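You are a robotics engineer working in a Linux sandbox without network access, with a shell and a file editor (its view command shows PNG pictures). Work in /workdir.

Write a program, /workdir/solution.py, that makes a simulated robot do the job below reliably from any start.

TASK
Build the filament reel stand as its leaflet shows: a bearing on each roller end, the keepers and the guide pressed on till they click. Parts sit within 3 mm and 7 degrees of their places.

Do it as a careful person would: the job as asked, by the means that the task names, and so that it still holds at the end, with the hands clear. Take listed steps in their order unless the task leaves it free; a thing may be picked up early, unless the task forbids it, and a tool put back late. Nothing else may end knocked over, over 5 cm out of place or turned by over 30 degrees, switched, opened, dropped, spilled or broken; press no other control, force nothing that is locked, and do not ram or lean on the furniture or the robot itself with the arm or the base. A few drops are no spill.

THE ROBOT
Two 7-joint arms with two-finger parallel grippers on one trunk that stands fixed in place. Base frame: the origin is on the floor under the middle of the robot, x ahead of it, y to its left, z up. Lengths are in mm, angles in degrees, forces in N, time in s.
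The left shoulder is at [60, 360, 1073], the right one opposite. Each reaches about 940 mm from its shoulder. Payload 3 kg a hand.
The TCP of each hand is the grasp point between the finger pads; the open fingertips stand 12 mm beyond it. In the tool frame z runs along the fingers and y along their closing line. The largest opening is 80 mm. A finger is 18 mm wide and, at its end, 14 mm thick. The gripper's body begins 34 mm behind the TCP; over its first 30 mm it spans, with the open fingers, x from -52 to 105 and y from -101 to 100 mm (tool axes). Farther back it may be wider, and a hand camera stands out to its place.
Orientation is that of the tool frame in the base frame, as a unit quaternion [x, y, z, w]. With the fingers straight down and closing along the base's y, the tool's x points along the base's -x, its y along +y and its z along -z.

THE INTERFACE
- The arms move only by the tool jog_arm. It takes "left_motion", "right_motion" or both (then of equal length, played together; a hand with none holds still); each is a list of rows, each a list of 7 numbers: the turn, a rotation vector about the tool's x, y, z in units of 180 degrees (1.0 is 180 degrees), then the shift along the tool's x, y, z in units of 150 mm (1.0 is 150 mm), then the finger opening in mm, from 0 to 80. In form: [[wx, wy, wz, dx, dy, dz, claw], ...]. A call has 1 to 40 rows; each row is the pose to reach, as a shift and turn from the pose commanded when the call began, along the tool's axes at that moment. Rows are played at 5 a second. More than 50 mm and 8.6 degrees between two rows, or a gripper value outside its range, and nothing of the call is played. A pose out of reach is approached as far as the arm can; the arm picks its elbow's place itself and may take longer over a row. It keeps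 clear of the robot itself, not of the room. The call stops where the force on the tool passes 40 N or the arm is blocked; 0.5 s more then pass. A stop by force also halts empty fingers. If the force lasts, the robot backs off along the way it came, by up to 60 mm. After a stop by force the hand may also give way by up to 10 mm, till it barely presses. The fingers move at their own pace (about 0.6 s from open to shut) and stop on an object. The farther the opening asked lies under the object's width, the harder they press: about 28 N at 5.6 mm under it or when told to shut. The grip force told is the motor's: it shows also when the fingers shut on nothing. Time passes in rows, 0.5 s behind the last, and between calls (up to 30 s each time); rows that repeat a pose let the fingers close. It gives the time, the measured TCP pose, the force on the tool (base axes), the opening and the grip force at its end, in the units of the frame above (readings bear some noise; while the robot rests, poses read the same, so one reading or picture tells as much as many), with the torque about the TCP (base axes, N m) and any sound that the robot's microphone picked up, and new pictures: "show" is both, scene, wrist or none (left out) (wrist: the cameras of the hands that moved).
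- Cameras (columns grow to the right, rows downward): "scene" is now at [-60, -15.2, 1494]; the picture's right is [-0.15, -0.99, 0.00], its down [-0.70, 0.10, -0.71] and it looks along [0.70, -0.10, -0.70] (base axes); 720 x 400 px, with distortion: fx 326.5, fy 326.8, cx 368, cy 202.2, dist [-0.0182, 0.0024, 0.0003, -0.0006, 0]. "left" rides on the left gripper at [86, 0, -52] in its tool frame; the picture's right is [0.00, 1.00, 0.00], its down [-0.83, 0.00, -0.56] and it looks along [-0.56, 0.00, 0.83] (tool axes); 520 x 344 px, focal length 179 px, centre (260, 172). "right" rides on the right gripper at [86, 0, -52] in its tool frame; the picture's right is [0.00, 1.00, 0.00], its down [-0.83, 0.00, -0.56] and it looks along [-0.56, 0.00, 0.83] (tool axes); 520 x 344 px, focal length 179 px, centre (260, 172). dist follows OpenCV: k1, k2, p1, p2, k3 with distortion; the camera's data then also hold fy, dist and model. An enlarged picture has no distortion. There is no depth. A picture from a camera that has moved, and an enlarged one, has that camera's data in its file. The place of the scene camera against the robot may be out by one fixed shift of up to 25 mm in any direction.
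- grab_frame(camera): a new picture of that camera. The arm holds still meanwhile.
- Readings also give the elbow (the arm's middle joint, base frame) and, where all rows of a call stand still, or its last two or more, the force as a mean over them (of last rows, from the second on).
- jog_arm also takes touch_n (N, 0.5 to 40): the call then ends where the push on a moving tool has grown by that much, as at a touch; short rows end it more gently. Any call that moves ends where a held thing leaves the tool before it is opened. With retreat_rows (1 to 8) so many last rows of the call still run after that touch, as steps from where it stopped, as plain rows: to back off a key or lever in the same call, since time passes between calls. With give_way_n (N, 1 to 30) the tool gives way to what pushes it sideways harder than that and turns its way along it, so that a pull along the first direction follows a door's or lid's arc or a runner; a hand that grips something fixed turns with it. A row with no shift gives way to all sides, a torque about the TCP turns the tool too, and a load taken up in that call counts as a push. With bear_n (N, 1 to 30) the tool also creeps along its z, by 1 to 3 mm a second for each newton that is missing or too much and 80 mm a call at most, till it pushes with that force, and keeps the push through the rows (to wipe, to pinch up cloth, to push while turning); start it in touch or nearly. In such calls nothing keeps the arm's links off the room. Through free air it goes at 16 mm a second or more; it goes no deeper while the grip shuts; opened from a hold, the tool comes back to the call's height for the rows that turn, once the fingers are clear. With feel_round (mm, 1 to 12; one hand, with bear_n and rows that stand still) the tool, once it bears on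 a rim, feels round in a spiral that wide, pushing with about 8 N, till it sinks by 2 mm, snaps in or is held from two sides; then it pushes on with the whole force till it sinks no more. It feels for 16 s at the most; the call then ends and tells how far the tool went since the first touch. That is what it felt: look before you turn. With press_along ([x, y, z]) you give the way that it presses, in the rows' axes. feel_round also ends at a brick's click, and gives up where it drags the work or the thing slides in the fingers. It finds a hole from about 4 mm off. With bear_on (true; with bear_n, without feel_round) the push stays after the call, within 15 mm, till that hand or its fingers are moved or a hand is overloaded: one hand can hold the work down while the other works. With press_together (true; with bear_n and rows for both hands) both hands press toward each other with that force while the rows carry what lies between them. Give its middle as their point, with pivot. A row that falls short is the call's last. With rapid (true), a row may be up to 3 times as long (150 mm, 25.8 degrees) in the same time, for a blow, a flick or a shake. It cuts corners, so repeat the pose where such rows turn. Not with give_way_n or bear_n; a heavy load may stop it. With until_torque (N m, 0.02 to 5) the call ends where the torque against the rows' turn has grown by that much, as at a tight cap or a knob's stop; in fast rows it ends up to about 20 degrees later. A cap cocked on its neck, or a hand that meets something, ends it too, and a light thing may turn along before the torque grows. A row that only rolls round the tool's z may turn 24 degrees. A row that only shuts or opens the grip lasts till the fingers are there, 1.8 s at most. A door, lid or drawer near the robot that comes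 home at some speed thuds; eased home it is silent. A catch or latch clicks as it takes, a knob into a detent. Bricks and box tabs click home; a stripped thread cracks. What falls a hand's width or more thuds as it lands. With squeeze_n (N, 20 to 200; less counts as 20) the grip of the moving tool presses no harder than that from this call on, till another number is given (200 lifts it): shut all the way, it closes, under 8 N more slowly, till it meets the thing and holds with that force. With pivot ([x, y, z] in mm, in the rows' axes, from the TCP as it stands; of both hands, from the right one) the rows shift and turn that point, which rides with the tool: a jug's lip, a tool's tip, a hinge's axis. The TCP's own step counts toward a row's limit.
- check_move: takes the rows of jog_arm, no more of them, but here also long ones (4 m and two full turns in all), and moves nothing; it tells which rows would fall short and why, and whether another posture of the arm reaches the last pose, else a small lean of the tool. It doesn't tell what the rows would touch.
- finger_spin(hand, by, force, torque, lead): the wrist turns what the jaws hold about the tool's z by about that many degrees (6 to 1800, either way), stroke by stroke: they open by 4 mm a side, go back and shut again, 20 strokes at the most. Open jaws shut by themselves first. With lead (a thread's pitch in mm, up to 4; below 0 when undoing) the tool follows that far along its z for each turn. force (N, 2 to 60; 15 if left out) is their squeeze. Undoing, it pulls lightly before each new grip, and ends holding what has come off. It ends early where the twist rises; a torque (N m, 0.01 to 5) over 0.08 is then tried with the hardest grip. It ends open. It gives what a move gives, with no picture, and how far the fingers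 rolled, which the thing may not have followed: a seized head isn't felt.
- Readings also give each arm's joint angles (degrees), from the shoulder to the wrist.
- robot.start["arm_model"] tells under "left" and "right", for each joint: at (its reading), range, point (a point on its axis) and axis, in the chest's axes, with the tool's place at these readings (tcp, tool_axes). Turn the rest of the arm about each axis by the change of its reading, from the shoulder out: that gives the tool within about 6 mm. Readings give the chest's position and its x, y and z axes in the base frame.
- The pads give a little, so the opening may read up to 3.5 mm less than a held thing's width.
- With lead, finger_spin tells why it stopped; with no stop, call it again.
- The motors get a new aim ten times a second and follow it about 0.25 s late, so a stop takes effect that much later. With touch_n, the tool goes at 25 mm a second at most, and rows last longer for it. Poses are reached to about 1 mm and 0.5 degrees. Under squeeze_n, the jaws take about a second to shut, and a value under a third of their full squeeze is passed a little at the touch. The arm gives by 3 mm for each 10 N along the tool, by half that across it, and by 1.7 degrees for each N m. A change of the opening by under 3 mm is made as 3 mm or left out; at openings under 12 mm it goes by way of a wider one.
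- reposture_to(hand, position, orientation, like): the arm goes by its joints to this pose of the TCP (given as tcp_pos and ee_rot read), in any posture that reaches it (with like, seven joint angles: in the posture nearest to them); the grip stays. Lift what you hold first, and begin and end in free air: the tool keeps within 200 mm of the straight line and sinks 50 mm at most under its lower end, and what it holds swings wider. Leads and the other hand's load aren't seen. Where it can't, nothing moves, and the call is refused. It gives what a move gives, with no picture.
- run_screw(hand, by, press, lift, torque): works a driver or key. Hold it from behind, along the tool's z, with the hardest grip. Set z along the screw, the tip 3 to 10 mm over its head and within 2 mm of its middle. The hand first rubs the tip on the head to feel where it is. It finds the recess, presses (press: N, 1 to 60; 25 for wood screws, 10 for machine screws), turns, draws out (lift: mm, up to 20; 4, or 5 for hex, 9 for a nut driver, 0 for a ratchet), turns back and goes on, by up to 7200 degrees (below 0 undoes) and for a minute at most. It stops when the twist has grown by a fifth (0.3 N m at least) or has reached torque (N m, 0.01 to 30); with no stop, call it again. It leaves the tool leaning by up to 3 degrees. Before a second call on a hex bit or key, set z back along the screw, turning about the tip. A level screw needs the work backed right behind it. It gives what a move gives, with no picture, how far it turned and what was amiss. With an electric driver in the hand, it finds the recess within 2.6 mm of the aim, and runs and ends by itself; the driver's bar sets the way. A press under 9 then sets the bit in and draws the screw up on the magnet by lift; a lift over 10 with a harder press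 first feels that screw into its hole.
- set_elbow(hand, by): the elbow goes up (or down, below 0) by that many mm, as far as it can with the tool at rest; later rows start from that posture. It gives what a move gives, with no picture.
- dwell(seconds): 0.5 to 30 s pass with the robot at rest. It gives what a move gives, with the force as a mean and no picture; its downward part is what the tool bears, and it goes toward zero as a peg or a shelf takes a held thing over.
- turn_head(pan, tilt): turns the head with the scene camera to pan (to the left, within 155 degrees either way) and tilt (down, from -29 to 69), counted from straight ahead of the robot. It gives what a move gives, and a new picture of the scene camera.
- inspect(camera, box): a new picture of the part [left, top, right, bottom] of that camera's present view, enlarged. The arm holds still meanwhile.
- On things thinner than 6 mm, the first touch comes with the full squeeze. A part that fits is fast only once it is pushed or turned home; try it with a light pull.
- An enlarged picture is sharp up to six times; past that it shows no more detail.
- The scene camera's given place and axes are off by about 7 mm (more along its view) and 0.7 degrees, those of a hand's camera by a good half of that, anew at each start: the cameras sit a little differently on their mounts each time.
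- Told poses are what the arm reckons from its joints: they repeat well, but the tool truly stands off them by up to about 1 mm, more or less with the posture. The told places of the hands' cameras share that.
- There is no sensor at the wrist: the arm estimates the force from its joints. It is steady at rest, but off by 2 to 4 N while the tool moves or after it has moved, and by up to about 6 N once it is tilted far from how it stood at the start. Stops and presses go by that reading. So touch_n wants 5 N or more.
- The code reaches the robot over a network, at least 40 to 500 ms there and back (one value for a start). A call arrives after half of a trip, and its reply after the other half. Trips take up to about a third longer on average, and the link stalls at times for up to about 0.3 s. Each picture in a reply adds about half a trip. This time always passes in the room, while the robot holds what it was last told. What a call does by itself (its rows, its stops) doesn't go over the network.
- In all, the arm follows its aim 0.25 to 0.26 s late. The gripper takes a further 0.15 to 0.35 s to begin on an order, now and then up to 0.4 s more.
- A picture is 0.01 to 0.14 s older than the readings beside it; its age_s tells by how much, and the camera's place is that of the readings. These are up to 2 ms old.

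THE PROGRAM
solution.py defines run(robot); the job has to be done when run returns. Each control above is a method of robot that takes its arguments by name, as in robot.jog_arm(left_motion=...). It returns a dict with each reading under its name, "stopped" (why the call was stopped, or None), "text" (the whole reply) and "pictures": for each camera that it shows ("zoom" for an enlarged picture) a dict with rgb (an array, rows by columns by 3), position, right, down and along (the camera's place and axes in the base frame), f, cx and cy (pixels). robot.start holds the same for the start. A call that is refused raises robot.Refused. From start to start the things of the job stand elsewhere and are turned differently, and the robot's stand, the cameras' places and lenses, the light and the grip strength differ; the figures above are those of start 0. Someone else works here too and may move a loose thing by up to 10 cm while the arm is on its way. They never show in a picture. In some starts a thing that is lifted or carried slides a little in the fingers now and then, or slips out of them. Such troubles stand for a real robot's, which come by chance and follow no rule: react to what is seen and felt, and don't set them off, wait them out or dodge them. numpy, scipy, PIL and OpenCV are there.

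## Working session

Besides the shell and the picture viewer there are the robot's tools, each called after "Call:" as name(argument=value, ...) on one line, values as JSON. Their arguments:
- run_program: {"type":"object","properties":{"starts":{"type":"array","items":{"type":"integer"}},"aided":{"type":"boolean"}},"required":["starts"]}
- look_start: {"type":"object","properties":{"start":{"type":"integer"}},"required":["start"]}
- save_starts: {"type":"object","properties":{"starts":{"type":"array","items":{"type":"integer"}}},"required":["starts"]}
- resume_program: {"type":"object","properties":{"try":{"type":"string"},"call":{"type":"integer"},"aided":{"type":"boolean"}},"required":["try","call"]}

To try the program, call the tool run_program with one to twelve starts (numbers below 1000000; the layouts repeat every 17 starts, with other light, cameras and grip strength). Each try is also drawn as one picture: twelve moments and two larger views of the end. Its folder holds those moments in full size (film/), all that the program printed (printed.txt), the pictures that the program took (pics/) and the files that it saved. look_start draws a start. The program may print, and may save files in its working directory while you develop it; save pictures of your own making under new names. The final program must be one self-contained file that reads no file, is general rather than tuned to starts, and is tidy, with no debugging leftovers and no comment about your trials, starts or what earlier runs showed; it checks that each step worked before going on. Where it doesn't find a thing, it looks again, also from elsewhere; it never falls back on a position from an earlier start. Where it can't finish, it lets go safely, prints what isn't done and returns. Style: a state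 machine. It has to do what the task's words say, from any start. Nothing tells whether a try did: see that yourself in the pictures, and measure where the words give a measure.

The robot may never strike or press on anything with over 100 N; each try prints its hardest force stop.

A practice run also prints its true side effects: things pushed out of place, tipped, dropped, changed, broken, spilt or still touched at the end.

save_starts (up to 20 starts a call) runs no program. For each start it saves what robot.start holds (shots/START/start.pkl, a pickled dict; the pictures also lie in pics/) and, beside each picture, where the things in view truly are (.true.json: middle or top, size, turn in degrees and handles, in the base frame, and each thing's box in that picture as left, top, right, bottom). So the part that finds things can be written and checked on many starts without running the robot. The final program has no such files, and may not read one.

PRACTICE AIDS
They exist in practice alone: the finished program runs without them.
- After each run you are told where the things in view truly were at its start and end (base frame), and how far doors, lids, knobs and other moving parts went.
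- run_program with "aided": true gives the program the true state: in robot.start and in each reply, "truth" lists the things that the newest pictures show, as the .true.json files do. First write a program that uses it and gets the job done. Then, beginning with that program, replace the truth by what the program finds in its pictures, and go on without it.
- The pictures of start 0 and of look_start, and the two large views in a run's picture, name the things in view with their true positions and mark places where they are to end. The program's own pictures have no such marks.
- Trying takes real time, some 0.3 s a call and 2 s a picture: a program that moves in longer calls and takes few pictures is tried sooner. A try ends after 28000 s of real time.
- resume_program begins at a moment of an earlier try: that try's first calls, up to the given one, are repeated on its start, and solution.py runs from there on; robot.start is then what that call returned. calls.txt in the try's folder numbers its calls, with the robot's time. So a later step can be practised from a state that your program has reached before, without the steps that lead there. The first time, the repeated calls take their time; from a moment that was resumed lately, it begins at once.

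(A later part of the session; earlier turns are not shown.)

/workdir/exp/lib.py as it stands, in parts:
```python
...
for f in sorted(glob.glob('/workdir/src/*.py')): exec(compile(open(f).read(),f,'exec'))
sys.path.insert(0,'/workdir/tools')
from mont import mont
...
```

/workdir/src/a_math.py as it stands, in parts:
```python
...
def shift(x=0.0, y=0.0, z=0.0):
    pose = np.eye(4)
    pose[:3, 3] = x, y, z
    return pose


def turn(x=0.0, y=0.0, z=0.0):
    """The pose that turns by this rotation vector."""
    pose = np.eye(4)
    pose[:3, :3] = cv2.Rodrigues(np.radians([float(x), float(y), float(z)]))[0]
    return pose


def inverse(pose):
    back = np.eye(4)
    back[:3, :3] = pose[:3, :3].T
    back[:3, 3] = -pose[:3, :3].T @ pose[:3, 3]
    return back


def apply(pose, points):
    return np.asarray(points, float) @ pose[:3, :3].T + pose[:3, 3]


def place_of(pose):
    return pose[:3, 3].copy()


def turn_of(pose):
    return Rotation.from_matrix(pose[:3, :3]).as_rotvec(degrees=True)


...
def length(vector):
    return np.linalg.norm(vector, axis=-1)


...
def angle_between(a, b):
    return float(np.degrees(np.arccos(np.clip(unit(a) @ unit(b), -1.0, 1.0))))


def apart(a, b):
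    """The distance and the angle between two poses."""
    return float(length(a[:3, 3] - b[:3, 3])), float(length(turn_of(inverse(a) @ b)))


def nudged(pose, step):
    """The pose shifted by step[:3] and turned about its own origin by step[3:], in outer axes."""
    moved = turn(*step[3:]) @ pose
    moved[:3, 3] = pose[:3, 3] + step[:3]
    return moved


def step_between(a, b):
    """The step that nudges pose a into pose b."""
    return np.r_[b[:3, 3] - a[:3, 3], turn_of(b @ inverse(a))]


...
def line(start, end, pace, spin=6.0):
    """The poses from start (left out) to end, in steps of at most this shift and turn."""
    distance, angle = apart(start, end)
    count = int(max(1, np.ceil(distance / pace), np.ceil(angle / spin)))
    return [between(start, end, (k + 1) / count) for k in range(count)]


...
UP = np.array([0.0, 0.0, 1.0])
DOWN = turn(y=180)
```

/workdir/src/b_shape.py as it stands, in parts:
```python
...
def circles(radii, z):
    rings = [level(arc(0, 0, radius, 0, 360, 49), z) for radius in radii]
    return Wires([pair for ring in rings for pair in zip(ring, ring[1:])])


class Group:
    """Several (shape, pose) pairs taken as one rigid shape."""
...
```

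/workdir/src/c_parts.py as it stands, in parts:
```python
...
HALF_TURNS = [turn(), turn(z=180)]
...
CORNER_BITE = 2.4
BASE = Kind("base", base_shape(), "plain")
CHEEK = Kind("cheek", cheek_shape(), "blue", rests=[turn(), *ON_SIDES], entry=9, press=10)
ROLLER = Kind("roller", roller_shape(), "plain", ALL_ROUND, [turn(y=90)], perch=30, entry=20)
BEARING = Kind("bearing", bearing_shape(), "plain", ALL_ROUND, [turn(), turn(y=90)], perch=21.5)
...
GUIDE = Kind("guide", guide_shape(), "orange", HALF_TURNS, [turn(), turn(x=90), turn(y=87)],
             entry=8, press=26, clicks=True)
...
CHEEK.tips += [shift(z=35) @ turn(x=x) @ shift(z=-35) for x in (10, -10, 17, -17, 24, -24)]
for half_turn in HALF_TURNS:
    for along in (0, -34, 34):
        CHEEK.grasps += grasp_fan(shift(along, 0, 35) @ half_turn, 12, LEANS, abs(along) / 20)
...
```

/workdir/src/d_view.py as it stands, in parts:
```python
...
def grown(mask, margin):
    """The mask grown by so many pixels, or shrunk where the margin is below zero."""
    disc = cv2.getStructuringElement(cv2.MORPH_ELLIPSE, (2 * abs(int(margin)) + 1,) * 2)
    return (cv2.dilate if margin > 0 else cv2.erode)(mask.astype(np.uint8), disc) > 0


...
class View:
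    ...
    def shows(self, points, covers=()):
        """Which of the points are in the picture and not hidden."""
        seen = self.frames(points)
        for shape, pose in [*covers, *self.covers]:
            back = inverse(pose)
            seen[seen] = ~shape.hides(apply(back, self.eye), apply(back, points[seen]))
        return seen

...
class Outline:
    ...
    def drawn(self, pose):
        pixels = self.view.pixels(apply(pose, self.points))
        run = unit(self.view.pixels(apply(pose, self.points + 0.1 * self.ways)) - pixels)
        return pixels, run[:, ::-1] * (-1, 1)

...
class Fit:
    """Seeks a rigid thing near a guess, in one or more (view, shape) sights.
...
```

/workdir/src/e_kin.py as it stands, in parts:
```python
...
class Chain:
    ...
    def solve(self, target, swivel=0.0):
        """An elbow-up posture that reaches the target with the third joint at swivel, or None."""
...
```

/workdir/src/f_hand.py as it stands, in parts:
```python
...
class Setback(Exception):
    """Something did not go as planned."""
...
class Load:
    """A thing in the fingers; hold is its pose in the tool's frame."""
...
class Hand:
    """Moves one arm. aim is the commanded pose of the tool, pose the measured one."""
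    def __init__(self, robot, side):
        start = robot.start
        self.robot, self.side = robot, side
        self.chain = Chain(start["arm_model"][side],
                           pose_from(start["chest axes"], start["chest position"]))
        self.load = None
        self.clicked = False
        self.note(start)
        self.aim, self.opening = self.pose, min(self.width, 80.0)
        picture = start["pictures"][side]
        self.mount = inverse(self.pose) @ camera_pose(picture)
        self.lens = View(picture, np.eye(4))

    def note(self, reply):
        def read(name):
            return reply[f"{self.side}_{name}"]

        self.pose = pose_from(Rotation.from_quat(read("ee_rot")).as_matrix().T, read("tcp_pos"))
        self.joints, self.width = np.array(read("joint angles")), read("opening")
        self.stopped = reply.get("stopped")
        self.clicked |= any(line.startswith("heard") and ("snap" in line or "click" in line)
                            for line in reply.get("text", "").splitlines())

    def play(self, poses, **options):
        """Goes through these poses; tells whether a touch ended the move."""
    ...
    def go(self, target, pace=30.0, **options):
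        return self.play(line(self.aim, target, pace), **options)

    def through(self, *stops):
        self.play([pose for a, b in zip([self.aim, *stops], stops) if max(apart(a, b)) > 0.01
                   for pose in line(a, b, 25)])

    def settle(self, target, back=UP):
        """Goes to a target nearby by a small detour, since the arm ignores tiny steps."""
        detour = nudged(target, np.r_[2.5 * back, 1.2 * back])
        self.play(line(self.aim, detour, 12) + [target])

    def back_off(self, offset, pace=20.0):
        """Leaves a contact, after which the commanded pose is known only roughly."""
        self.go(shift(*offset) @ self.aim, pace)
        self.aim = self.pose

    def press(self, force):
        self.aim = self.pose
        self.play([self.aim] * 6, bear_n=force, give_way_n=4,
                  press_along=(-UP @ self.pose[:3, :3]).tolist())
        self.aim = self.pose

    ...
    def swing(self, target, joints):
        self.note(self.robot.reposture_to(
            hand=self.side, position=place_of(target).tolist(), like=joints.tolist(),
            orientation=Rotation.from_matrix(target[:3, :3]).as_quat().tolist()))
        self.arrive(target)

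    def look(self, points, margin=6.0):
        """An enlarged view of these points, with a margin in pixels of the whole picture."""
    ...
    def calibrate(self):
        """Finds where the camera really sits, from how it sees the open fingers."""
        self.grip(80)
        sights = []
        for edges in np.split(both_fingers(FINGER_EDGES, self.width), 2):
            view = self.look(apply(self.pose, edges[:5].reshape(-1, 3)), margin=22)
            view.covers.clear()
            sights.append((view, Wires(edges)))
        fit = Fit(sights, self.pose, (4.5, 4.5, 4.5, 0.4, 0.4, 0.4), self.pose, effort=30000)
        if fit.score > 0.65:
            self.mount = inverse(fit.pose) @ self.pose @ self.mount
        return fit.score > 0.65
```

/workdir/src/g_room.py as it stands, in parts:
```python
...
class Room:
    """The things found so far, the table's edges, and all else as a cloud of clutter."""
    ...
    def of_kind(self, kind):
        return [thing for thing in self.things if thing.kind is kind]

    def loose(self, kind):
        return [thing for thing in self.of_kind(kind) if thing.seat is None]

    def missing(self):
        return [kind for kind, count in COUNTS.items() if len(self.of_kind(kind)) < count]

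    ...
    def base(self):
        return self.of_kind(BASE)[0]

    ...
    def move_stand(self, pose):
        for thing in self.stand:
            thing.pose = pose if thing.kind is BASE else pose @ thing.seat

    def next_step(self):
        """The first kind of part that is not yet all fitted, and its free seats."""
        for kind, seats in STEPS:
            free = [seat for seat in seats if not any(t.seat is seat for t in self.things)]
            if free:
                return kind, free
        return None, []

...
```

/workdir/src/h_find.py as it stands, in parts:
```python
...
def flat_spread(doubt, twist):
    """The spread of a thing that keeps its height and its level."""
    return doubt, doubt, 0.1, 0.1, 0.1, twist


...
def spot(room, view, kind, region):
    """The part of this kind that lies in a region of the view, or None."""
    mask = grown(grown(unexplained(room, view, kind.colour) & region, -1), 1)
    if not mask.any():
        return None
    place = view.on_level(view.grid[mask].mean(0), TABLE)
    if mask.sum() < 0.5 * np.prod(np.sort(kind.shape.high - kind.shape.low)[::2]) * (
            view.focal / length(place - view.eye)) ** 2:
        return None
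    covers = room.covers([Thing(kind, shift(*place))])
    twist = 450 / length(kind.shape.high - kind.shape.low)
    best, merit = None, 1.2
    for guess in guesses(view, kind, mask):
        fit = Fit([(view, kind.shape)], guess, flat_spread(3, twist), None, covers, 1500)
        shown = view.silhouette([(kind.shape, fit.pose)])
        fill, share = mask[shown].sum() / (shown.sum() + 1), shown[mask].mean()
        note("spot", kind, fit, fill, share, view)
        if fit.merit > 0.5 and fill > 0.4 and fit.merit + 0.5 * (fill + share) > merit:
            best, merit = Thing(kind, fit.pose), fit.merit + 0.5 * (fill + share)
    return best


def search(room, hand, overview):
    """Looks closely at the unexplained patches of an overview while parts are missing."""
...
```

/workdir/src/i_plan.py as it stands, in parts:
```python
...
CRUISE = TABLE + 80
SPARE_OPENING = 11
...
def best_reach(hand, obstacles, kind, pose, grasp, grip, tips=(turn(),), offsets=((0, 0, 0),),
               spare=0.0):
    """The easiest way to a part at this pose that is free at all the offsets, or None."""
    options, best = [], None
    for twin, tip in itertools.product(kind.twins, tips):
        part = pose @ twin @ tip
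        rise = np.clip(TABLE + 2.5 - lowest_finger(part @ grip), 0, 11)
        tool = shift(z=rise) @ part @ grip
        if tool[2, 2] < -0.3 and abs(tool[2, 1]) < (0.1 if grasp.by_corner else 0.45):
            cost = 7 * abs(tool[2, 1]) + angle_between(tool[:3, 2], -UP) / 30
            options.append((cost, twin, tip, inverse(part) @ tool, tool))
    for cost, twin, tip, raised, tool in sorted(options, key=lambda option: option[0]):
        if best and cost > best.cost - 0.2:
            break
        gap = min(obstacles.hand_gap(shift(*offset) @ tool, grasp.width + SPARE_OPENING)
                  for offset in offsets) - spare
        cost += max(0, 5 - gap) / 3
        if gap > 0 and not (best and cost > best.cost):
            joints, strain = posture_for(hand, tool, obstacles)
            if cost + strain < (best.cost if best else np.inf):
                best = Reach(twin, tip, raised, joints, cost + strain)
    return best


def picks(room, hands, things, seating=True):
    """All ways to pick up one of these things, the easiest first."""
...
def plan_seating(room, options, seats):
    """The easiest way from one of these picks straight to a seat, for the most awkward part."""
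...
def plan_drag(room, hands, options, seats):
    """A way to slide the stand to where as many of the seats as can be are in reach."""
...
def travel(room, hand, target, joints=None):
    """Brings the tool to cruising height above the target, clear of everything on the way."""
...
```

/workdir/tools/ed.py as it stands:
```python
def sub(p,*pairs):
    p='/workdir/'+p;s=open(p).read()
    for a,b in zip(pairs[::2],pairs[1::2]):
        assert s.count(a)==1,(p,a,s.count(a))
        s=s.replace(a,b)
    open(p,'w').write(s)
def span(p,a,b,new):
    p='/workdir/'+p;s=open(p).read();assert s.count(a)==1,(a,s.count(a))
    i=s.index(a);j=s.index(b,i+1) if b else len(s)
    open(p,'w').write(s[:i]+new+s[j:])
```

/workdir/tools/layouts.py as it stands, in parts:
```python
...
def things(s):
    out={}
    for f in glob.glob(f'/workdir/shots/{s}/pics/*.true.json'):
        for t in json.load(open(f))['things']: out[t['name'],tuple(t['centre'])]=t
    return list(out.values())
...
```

```bash
cd /workdir && python - <<'E'
import sys;sys.path.insert(0,'/workdir/tools')
from ed import *
sub('src/c_parts.py','for half_turn in HALF_TURNS:\n    for along','POST.tips = GUIDE.tips = [turn(z=z) for z in (0, 20, -20)]\nfor half_turn in HALF_TURNS:\n    for along','perch=30, entry=20','perch=30, entry=30')
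sub('src/i_plan.py','''            options.append((cost, twin''','''            cost += 0 if tip is tips[0] else 0.7
            options.append((cost, twin''')
sub('src/g_room.py','''    def next_step(self):''','''    def stand_shape(self, without=None):
        return Group([(thing.kind.shape, turn() if thing.kind is BASE else thing.seat)
                      for thing in self.stand if thing is not without])

    def next_step(self):''')
sub('src/f_hand.py','''        self.stopped = reply.get("stopped")
''','''        self.stopped = reply.get("stopped")
        if self.load:
            self.load.thing.pose = self.pose @ self.load.hold
''','''        self.clicked = False
''','''        self.clicked = self.calibrated = False
''','''        if fit.score > 0.65:
            self.mount = inverse(fit.pose) @ self.pose @ self.mount
        return fit.score > 0.65''','''        note("calibrate", fit)
        if fit.score > 0.65:
            self.mount, self.calibrated = inverse(fit.pose) @ self.pose @ self.mount, True''')
sub('src/h_find.py','''        note("spot", kind, fit, fill, share, view)
''','','''fit.merit + 0.5 * (fill + share)
    return best''','''fit.merit + 0.5 * (fill + share)
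            note("~spot " + kind.name, fit, fill, share)
    return best''')
E
cat >> src/h_find.py <<'E'


def forget_moved(room, overview):
    """Drops the loose parts that the overview does not show where they were."""
    for thing in [t for t in room.things if t.kind.colour and t not in room.stand]:
        skin = apply(thing.pose, thing.kind.shape.skin)
        skin = skin[overview.shows(skin, room.covers([thing]))]
        painted = grown(overview.painted(thing.kind.colour, room.wood), 2)
        if len(skin) > 15 and overview.read(painted, skin).mean() < 0.75:
            note("forgets " + thing.kind.name, overview.read(painted, skin).mean())
            room.things.remove(thing)


def locate(room, hand, thing):
    """Corrects the pose of a loose part from close by, and seeks it anew if it is not there."""
    kind, covers = thing.kind, room.covers([thing])
    view = hand.look(apply(thing.pose, kind.shape.corners), margin=14)
    twist = 250 / length(kind.shape.high - kind.shape.low)
    mistakes = [0, 90] if kind is GUIDE else [0, 180] if len(kind.twins) == 1 else [0]
    about = shift(*thing.middle)
    fit = max((Fit([(view, kind.shape)], about @ turn(z=z) @ inverse(about) @ thing.pose,
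                   flat_spread(3, twist), about, covers, 5000) for z in mistakes),
              key=lambda fit: fit.merit)
    note("locate " + kind.name, fit)
    if fit.merit > 0.5:
        thing.pose = fit.pose
    else:
        room.things.remove(thing)
        search(room, hand, hand.overview())


def fit_stand(room, view, doubt, centre, without=None):
    """Corrects the pose of the stand, most exactly near the centre; tells whether it was seen."""
    parts = [thing for thing in room.stand if thing is not without]
    fit = Fit([(view, room.stand_shape(without))], room.base.pose, flat_spread(doubt, doubt / 2.5),
              shift(*centre), room.covers(parts), 1500 * int(doubt))
    note("stand", fit)
    if fit.merit > 0.42:
        room.move_stand(fit.pose)
    return fit.merit > 0.42


def locate_stand(room, hand):
    """Finds the stand again; tells whether it is about where it was."""
    before, centre = room.base.pose, room.base.middle
    view = hand.look(apply(before, BASE.shape.corners), margin=14)
    if not (fit_stand(room, view, 4, centre) or fit_stand(room, hand.overview(), 40, centre)):
        if len(room.stand) == 1:
            room.things.remove(room.base)
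        raise Setback("the base is not where it was")
    return max(apart(before, room.base.pose)) < 8


def fit_load(room, hand, view):
    """Corrects how the held part sits between the fingers."""
    load = hand.load
    sight, covers = [(view, load.thing.kind.shape)], room.covers([load.thing])
    if load.grasp.by_corner:
        spreads, frame = [(1, 0.4, 0.03, 0.5, 0.5, 0.1), (3, 0.4, 0.03, 0.5, 12, 0.1)], load.thing.pose
    else:
        spreads, frame = [(1.5, 0.3, 1, 0.3, 2, 0.3), (5, 0.3, 4, 0.3, 12, 0.3)], hand.pose
    fits = []
    for spread in spreads:
        fits.append(Fit(sight, load.thing.pose, spread, frame, covers))
        if fits[-1].merit > 0.7:
            break
    fit = max(fits, key=lambda fit: fit.merit)
    note("load " + load.thing.kind.name, fit)
    if fit.merit < 0.42:
        raise Setback(f"the {load.thing.kind.name} is not seen in the fingers")
    load.hold, load.thing.pose = inverse(hand.pose) @ fit.pose, fit.pose


def sits(room, hand, thing):
    """Whether a part is seen in its seat."""
    view = hand.look(apply(thing.pose, thing.kind.shape.corners), margin=30)
    fit_stand(room, view, 3, thing.middle, without=thing)
    fit = Fit([(view, thing.kind.shape)], thing.pose, (0.6, 0.6, 0.3, 1, 1, 1), None,
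              room.covers([thing]), 2000)
    distance, angle = apart(thing.pose, fit.pose)
    note("sits " + thing.kind.name, fit)
    return fit.score > 0.4 and distance < 2.5 and angle < 6
E
cat > src/j_work.py <<'E'


# ---------------------------------------------------------------- handling the parts

FIRM_TOUCH = 11
LIGHT_TOUCH = 7


def lower_onto(hand, tool):
    """Lowers the open fingers round a part."""
    if hand.aim[2, 3] > tool[2, 3] + 30:
        hand.through(shift(z=hand.aim[2, 3] - tool[2, 3]) @ tool, shift(z=26) @ tool)
    if hand.go(tool, 5, touch_n=FIRM_TOUCH):
        raise Setback("the fingers met something on their way down")


def close_on(hand, thing, grasp, hold, opening=0):
    hand.grip(opening)
    if abs(hand.width + 1 - grasp.width) > 2.3:
        hand.play([hand.aim] * 3)
    note("closed", hand.width)
    if abs(hand.width + 1 - grasp.width) > 2.3:
        raise Setback(f"the fingers did not close well on the {thing.kind.name}")
    hand.load = Load(thing, grasp, hold)


def take_part(plan):
    hand, tool = plan.hand, plan.pick.tool(plan.thing.pose)
    hand.grip(plan.grasp.width + SPARE_OPENING + 25 * abs(tool[2, 1]))
    lower_onto(hand, tool)
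    close_on(hand, plan.thing, plan.grasp, inverse(plan.pick.grip))


def take_bearing(room, plan):
    """Feels for the bearing's top, then pinches its upper rim with the corners of the pads."""
    hand, thing = plan.hand, plan.thing
    tool = plan.pick.tool(thing.pose)
    hand.grip(0)
    hand.go(shift(z=25) @ tool)
    if not (hand.go(shift(z=8) @ tool, 4, touch_n=FIRM_TOUCH)
            or hand.go(shift(z=-3) @ tool, 1.1, touch_n=LIGHT_TOUCH)):
        room.things.remove(thing)
        raise Setback("no bearing was felt")
    level_felt = hand.pose[2, 3] - CORNER_BITE
    note("felt", level_felt - tool[2, 3])
    hand.back_off(7 * UP, 4)
    hand.grip(plan.grasp.width + SPARE_OPENING)
    locate(room, hand, thing)
    if thing not in room.things:
        raise Setback("the bearing has moved")
    tool = plan.pick.tool(thing.pose)
    tool[2, 3] = level_felt
    hand.go(tool, 3)
    hand.true_up(tool, 0.45, UP)
    close_on(hand, thing, plan.grasp, inverse(plan.grasp.pose), plan.grasp.width - 5)
    hand.go(shift(z=12) @ hand.aim, 3)


def put_down(hand, tool):
    """Lowers the load until it stands, and lets it go."""
    hand.go(shift(z=14) @ tool, 20)
    hand.go(shift(z=-6) @ tool, 2, touch_n=LIGHT_TOUCH)
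    let_go(hand)


def let_go(hand):
    hand.grip(min(80, hand.width + SPARE_OPENING))
    hand.back_off(45 * UP, 12)
    hand.grip(80)


def seat_from_above(room, plan):
    """Lines the held part up by sight, lowers it into its seat and presses it home."""
    hand, kind = plan.hand, plan.thing.kind

    def tool(height):
        goal = room.base.pose @ plan.seat @ plan.place.twin
        return shift(z=height) @ goal @ inverse(hand.load.hold)

    for _ in range(3):
        hand.go(tool(kind.entry + 9), 20)
        goal = room.base.pose @ plan.seat
        view = hand.look(np.vstack([apply(pose, kind.shape.corners)
                                    for pose in (goal, plan.thing.pose)]), margin=25)
        fit_load(room, hand, view)
        if not fit_stand(room, view, 2, place_of(goal)):
            raise Setback(f"the seat of the {kind.name} is not seen")
        hand.go(tool(kind.entry + 3), 4)
        bias = hand.true_up(tool(kind.entry + 3), 0.6, UP)
        hand.clicked = False
        hand.go(bias @ tool(-2.5), 2, touch_n=LIGHT_TOUCH)
        note("touch", hand.pose[2, 3] - tool(0)[2, 3])
        if hand.pose[2, 3] < tool(3.0)[2, 3]:
            break
        hand.back_off(6 * UP, 3)
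    else:
        raise Setback(f"the {kind.name} does not go in")
    for _ in range(3 if kind.press else 0):
        hand.press(kind.press)
        note("pressed", hand.pose[2, 3] - tool(0)[2, 3], hand.clicked)
        if hand.clicked or not kind.clicks:
            break
    if kind.clicks and not hand.clicked:
        raise Setback(f"the {kind.name} did not click")
    let_go(hand)


def seat_bearing(room, plan):
    """Lines the bearing up with its pocket by sight, starts it on the pin and pushes it flush."""
    hand = plan.hand
    cheek = min(room.of_kind(CHEEK), key=lambda c: length(place_of(c.seat) - place_of(plan.seat)))
    pocket = inverse(cheek.seat) @ plan.seat @ plan.place.twin
    goal, sights = cheek.pose @ pocket, []

    def tool(out, up=0.3):
        return shift(z=up) @ goal @ shift(z=out) @ inverse(hold)

    def sight_pocket():
        view = hand.look(apply(goal, BEARING.shape.corners * 2.2))
        fit_load(room, hand, view) if sights else None
        fit = Fit(sights[:1] + [(view, CHEEK.shape)], goal @ inverse(pocket),
                  (1.2, 1.2, 1, 0.5, 1, 0.3), goal, room.covers([cheek]))
        note("pocket", fit)
        if fit.merit < 0.42:
            raise Setback("the bearing's pocket is not seen")
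        sights.append((view, CHEEK.shape))
        note("pin", Fit([(view, circles([2.7], 3.8))], fit.pose @ pocket, (.5, .5, .05, .1, .1, .1), fit.pose @ pocket, [plan.thing.solid]))
        return shift(*place_of(fit.pose @ pocket) - place_of(goal)) @ goal

    hold = hand.load.hold
    for _ in range(4):
        sights.clear()
        hand.go(tool(25, 30), 20)
        goal = sight_pocket()
        hand.through(tool(18), tool(10.5))
        goal, hold = sight_pocket(), hand.load.hold
        bias = hand.true_up(tool(9.5), 0.25, goal[:3, 2])
        hand.go(bias @ tool(5), 1.5)
        miss = place_of(inverse(tool(5) @ hold) @ plan.thing.pose)
        note("miss", miss)
        if abs(miss[1]) < 0.4 and abs(miss[0]) < 0.7:
            break
        hand.go(tool(14), 3)
    else:
        raise Setback("the bearing does not find its pocket")
    hand.go(bias @ tool(2.6), 1.2)
    note("in", hand.look(apply(goal, BEARING.shape.corners * 2.2)))
    hand.grip(30)
    hold = inverse(plan.grasp.pose)
    hand.go(tool(10), 4)
    hand.grip(0)
    hand.go(tool(CORNER_BITE - 1.2), 2, touch_n=FIRM_TOUCH)
    hand.back_off(10 * goal[:3, 2], 3)
    hand.opening = 80.0
    hand.go(tool(18, 30), 15)


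def drag_stand(room, plan):
    """Slides the stand over the table by one of its cheeks."""
    hand = plan.hand
    take_part(plan)
    grip = inverse(room.base.pose) @ hand.aim
    path = line(room.base.pose, plan.path[0], 8, 4) + plan.path[1:]
    blocked = hand.play([pose @ grip for pose in path], touch_n=20)
    room.move_stand(hand.pose @ inverse(grip) if blocked else path[-1])
    let_go(hand)
    room.move_stand(room.base.pose)
E
cat > src/k_main.py <<'E'


# ---------------------------------------------------------------- the job, as a state machine

PARKS = {"left": shift(450, 470, 1020) @ DOWN, "right": shift(430, -340, 1060) @ DOWN}
LOOKOUTS = [("right", shift(620, -190, 1040) @ DOWN),
            ("left", shift(630, 50, 1000) @ DOWN),
            ("right", shift(700, -330, 980) @ turn(z=90) @ DOWN),
            ("right", shift(690, -150, 990) @ turn(z=170) @ DOWN),
            ("left", shift(680, 120, 980) @ turn(z=-90) @ DOWN)]
MOST_SETBACKS = 16
MOST_PLANS = 70


class Job:
    """Each state is a method that returns the next state."""

    def __init__(self, robot):
        self.troubles = Setback, robot.Refused
        self.hands = {side: Hand(robot, side) for side in ("right", "left")}
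        self.room = self.plan = None
        self.setbacks = self.plans = 0

    def run(self):
        state = self.start
        while state:
            try:
                note("== " + state.__name__, self)
                state = state()
            except self.troubles as trouble:
                print("Setback:", trouble)
                self.setbacks += 1
                state = self.recover if self.setbacks < MOST_SETBACKS else self.finish

    def bring(self, hand, target, joints=None):
        """Parks the other hand, and brings this one above the target."""
        for side, other in self.hands.items():
            if other is not hand and max(apart(other.aim, PARKS[side])) > 5:
                travel(self.room, other, PARKS[side])
        travel(self.room, hand, target, joints)
        if not hand.calibrated and not hand.load:
            hand.calibrate()

    def start(self):
        for side, target in (("left", PARKS["left"]), LOOKOUTS[0]):
            hand = self.hands[side]
            hand.swing(target, hand.chain.solve(target))
            hand.calibrate()
        self.room = Room(hand.overview())
        return self.survey

    def survey(self):
        """Looks over the table, from one place after another while a part is missing."""
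        room = self.room
        for side, target in LOOKOUTS:
            hand = self.hands[side]
            self.bring(hand, target)
            overview = hand.overview()
            forget_moved(room, overview)
            if room.stand:
                locate_stand(room, hand)
            search(room, hand, overview)
            if not room.missing():
                break
        return self.choose

    def choose(self):
        """Plans the leaflet's next step, or a move that makes it possible."""
        room, hands = self.room, list(self.hands.values())
        kind, seats = room.next_step()
        self.plans += 1
        if kind is None or self.plans > MOST_PLANS:
            return self.finish
        if not room.stand or not room.loose(kind):
            raise Setback(f"no {kind.name if room.stand else 'base'} is found")
        options = picks(room, hands, room.loose(kind))
        self.plan = plan_seating(room, options, seats)
        if not self.plan and options and kind in (ROLLER, BEARING):
            self.plan = plan_drag(room, hands, options, seats)
        if not self.plan:
            raise Setback(f"there is no way to fit a {kind.name}")
        return self.drag if self.plan.path else self.take

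    def drag(self):
        plan = self.plan
        self.bring(plan.hand, plan.pick.tool(plan.thing.pose), plan.pick.joints)
        if locate_stand(self.room, plan.hand):
            drag_stand(self.room, plan)
            locate_stand(self.room, plan.hand)
        return self.choose

    def take(self):
        room, plan, expected = self.room, self.plan, self.plan.thing.pose
        self.bring(plan.hand, plan.pick.tool(expected), plan.pick.joints)
        locate(room, plan.hand, plan.thing)
        if plan.thing not in room.things:
            return self.survey if plan.thing.kind in room.missing() else self.choose
        distance, angle = apart(expected, plan.thing.pose)
        if distance > 8 or angle > 12:
            return self.choose
        if plan.grasp.by_corner:
            take_bearing(room, plan)
        else:
            take_part(plan)
        return self.set_down if plan.seat is None else self.fit

    def set_down(self):
        plan = self.plan
        self.bring(plan.hand, plan.place.tool(plan.spot), plan.place.joints)
        put_down(plan.hand, plan.place.tool(plan.spot))
        locate(self.room, plan.hand, plan.thing)
        return self.choose

    def fit(self):
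        room, plan = self.room, self.plan
        hand, thing, goal = plan.hand, plan.thing, room.base.pose @ plan.seat
        approach = goal @ shift(z=25) if thing.kind is BEARING else goal
        self.bring(hand, plan.place.tool(approach), plan.place.joints)
        fit_load(room, hand, hand.look(apply(thing.pose, thing.kind.shape.corners), margin=14))
        locate_stand(room, hand)
        if thing.kind is BEARING:
            seat_bearing(room, plan)
        else:
            seat_from_above(room, plan)
        thing.seat, thing.pose = plan.seat, room.base.pose @ plan.seat
        if not sits(room, hand, thing):
            note("NOT SEATED")
        return self.choose

    def recover(self):
        return self.finish

    def finish(self):
        for side, hand in self.hands.items():
            try:
                if hand.aim[2, 3] < CRUISE + 20:
                    let_go(hand)
                travel(self.room, hand, PARKS[side])
            except self.troubles as trouble:
                print("Could not park:", trouble)
        kind, seats = self.room.next_step()
        print(f"Not done: {kind.name}" if kind else "The stand is built.")


def run(robot):
    Job(robot).run()
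E
python - <<'E'
import sys;sys.path.insert(0,'/workdir/tools')
from ed import *
span('src/f_hand.py','    def settle(self','    def back_off','''    def true_up(self, target, tolerance, free):
        """Corrects the aim until the tool measures at the target, and gives that correction.

        The arm ignores tiny steps, so each one goes by a detour in the free direction.
        """
        for _ in range(5):
            miss = place_of(target) - place_of(self.pose)
            note("~true_up", miss)
            if length(miss) < tolerance:
                break
            aim = shift(*0.7 * (place_of(self.aim) - place_of(self.pose))) @ target
            self.play([nudged(aim, np.r_[2.5 * free, 1.2 * free]), aim])
        return shift(*place_of(self.aim) - place_of(self.pose))

''')
E
cat > exp/dev.py <<'E'


# ---- development only
import pickle, time, os, zlib, traceback
np.set_printoptions(precision=2, suppress=True, linewidth=200)
DEV = dict(n=0, calls=0, t=0, truth={}, out='.', log=[], t0=time.time())
def _say(*a): DEV['log'].append(' '.join(map(str, a)))
def _overlay(view, outlines, pose, text):
    im = (255 * (cv2.cvtColor(view.rgb, cv2.COLOR_RGB2BGR) / 255.) ** .75).astype(np.uint8)
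    for o in outlines:
        for x, y in o.drawn(pose)[0].round().astype(int):
            if 0 <= x < 519 and 0 <= y < 343: im[y, x] = (0, 255, 0); im[y + 1, x] = (0, 255, 0)
    cv2.putText(im, text, (3, 14), 0, 0.5, (0, 255, 255), 1)
    return im
def note(tag, *args):
    words = []
    for a in args:
        if isinstance(a, (Fit, View)):
            DEV['n'] += 1; n = DEV['n']
            if isinstance(a, View):
                cv2.imwrite(f"{DEV['out']}/o{n:03d}.jpg", _overlay(a, [], None, f'{n} {tag}')); words.append(f'#{n}'); continue
            d = inverse(a.frame) @ a.pose @ inverse(a.guess) @ a.frame
            words.append(f'#{n} s{a.score:.2f} m{a.merit:.2f} at{place_of(a.pose).round(1)} d{np.r_[place_of(d), turn_of(d)].round(2)}')
            if a.outlines: cv2.imwrite(f"{DEV['out']}/o{n:03d}.jpg", _overlay(a.outlines[-1].view, a.outlines[-1:], a.pose, f'{n} {tag} {a.score:.2f}'))
            if 'keep' in DEV: DEV['keep'][n] = a
        elif isinstance(a, Job):
            DEV['job'] = a; p = a.plan
            if tag[3:] in ('take', 'drag'):
                T = p.pick.tool(p.thing.pose)
                words.append(f"{p.thing.kind.name} {p.hand.side} at{place_of(T).round()} lean{angle_between(T[:3,2],-UP):.0f} cost{p.cost:.1f}" + (f' seat{place_of(p.seat)}' if p.seat is not None else f' to{step_between(np.eye(4),p.path[-1] if p.path else p.spot).round()}' if p.path or p.spot is not None else ''))
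            words.append(f"t{DEV['t']:.0f}")
        else: words.append(str(np.round(a, 2)) if not isinstance(a, (str, bool)) else str(a))
    _say(f"c{DEV['calls']}", tag, *words)
class Taped:
    def __init__(s, robot): s.robot, s.start, s.Refused, s.tape = robot, robot.start, robot.Refused, [robot.start]
    def __getattr__(s, name):
        def call(**kw):
            DEV['calls'] += 1
            try: r = getattr(s.robot, name)(**kw)
            except s.Refused as e: s.tape.append((name, kw, str(e))); raise
            small = dict(r, pictures={k: dict(p, rgb=cv2.imencode('.png', p['rgb'])[1]) for k, p in r.get('pictures', {}).items()})
            s.tape.append((name, kw, small)); DEV['t'] = r.get('t', DEV['t'])
            for l in r.get('text', '').splitlines():
                if l.startswith('heard'): _say(f"c{DEV['calls']}", '   ', l)
            if r.get('stopped') and 'touch_n' not in kw: _say(f"c{DEV['calls']}", '    STOP', r['stopped'])
            return r
        return call
_print = print
def print(*a): _say('!!', *a); _print(*a)
def run(robot):
    taped = Taped(robot)
    try: Job(taped).run()
    except Exception: print(traceback.format_exc()[-900:])
    _print(f"real {time.time()-DEV['t0']:.0f}s cpu {time.process_time():.0f}s")
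    pickle.dump(taped.tape, open('tape.pkl', 'wb')); open('log.txt', 'w').write('\n'.join(DEV['log']) + '\n')
E
tools/b.sh exp/dev.py; df -h /workdir | tail -1
```

```text
/dev/vda        252G  1.8G   80G   3% /
```

Call:
run_program(starts=[8])

```text
start 8: the program ran to its end; ended at 531 s after 396 calls; force stops 0; side effects: none; picture: runs/021_start8/film.png
truly, at the start (base frame, mm): reel stand base middle [660.0, -119.0, 751.0], turned -169.0 degrees; side cheek middle [829.0, -80.0, 764.0], turned -69.0 degrees; side cheek middle [724.0, -261.0, 764.0], turned -18.0 degrees; reel roller middle [747.0, 179.0, 770.0], turned -91.0 degrees; black-sealed bearing middle [580.0, 179.0, 761.0], turned -91.0 degrees; black-sealed bearing middle [579.0, 115.0, 761.0], turned -91.0 degrees; reel roller middle [746.0, 109.0, 770.0], turned -91.0 degrees; black-sealed bearing middle [635.0, 178.0, 761.0], turned -91.0 degrees; black-sealed bearing middle [634.0, 114.0, 761.0], turned -91.0 degrees; guide post middle [862.0, -247.0, 767.0], turned -151.0 degrees; bearing keeper middle [767.0, -352.0, 761.0], turned 2.0 degrees; bearing keeper middle [768.0, -400.0, 761.0], turned 2.0 degrees; filament guide middle [836.0, -292.0, 754.0], turned -153.0 degrees; roller parts board middle [685.0, 145.0, 752.0], turned -91.0 degrees; keeper board middle [767.0, -378.0, 750.0], turned -88.0 degrees
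truly, at the end (base frame, mm): reel stand base middle [661.0, -117.0, 751.0], turned -167.0 degrees; side cheek middle [688.0, -160.0, 771.0], turned -167.0 degrees; side cheek middle [667.0, -66.0, 771.0], turned 13.0 degrees; reel roller middle [731.0, -100.0, 774.0], turned -167.0 degrees; black-sealed bearing middle [635.0, -174.0, 773.0], turned -167.0 degrees; black-sealed bearing middle [612.0, -76.0, 773.0], turned -167.0 degrees; reel roller middle [623.0, -125.0, 774.0], turned -167.0 degrees; black-sealed bearing middle [715.0, -33.0, 748.0], turned -60.0 degrees; black-sealed bearing middle [748.0, -174.0, 743.0], turned -101.0 degrees; guide post middle [574.0, -137.0, 775.0], turned -77.0 degrees; bearing keeper middle [688.0, -162.0, 789.0], turned -167.0 degrees; bearing keeper middle [666.0, -65.0, 789.0], turned 13.0 degrees; filament guide middle [574.0, -137.0, 808.0], turned 13.0 degrees
The stand is built.
real 716s cpu 26s
```

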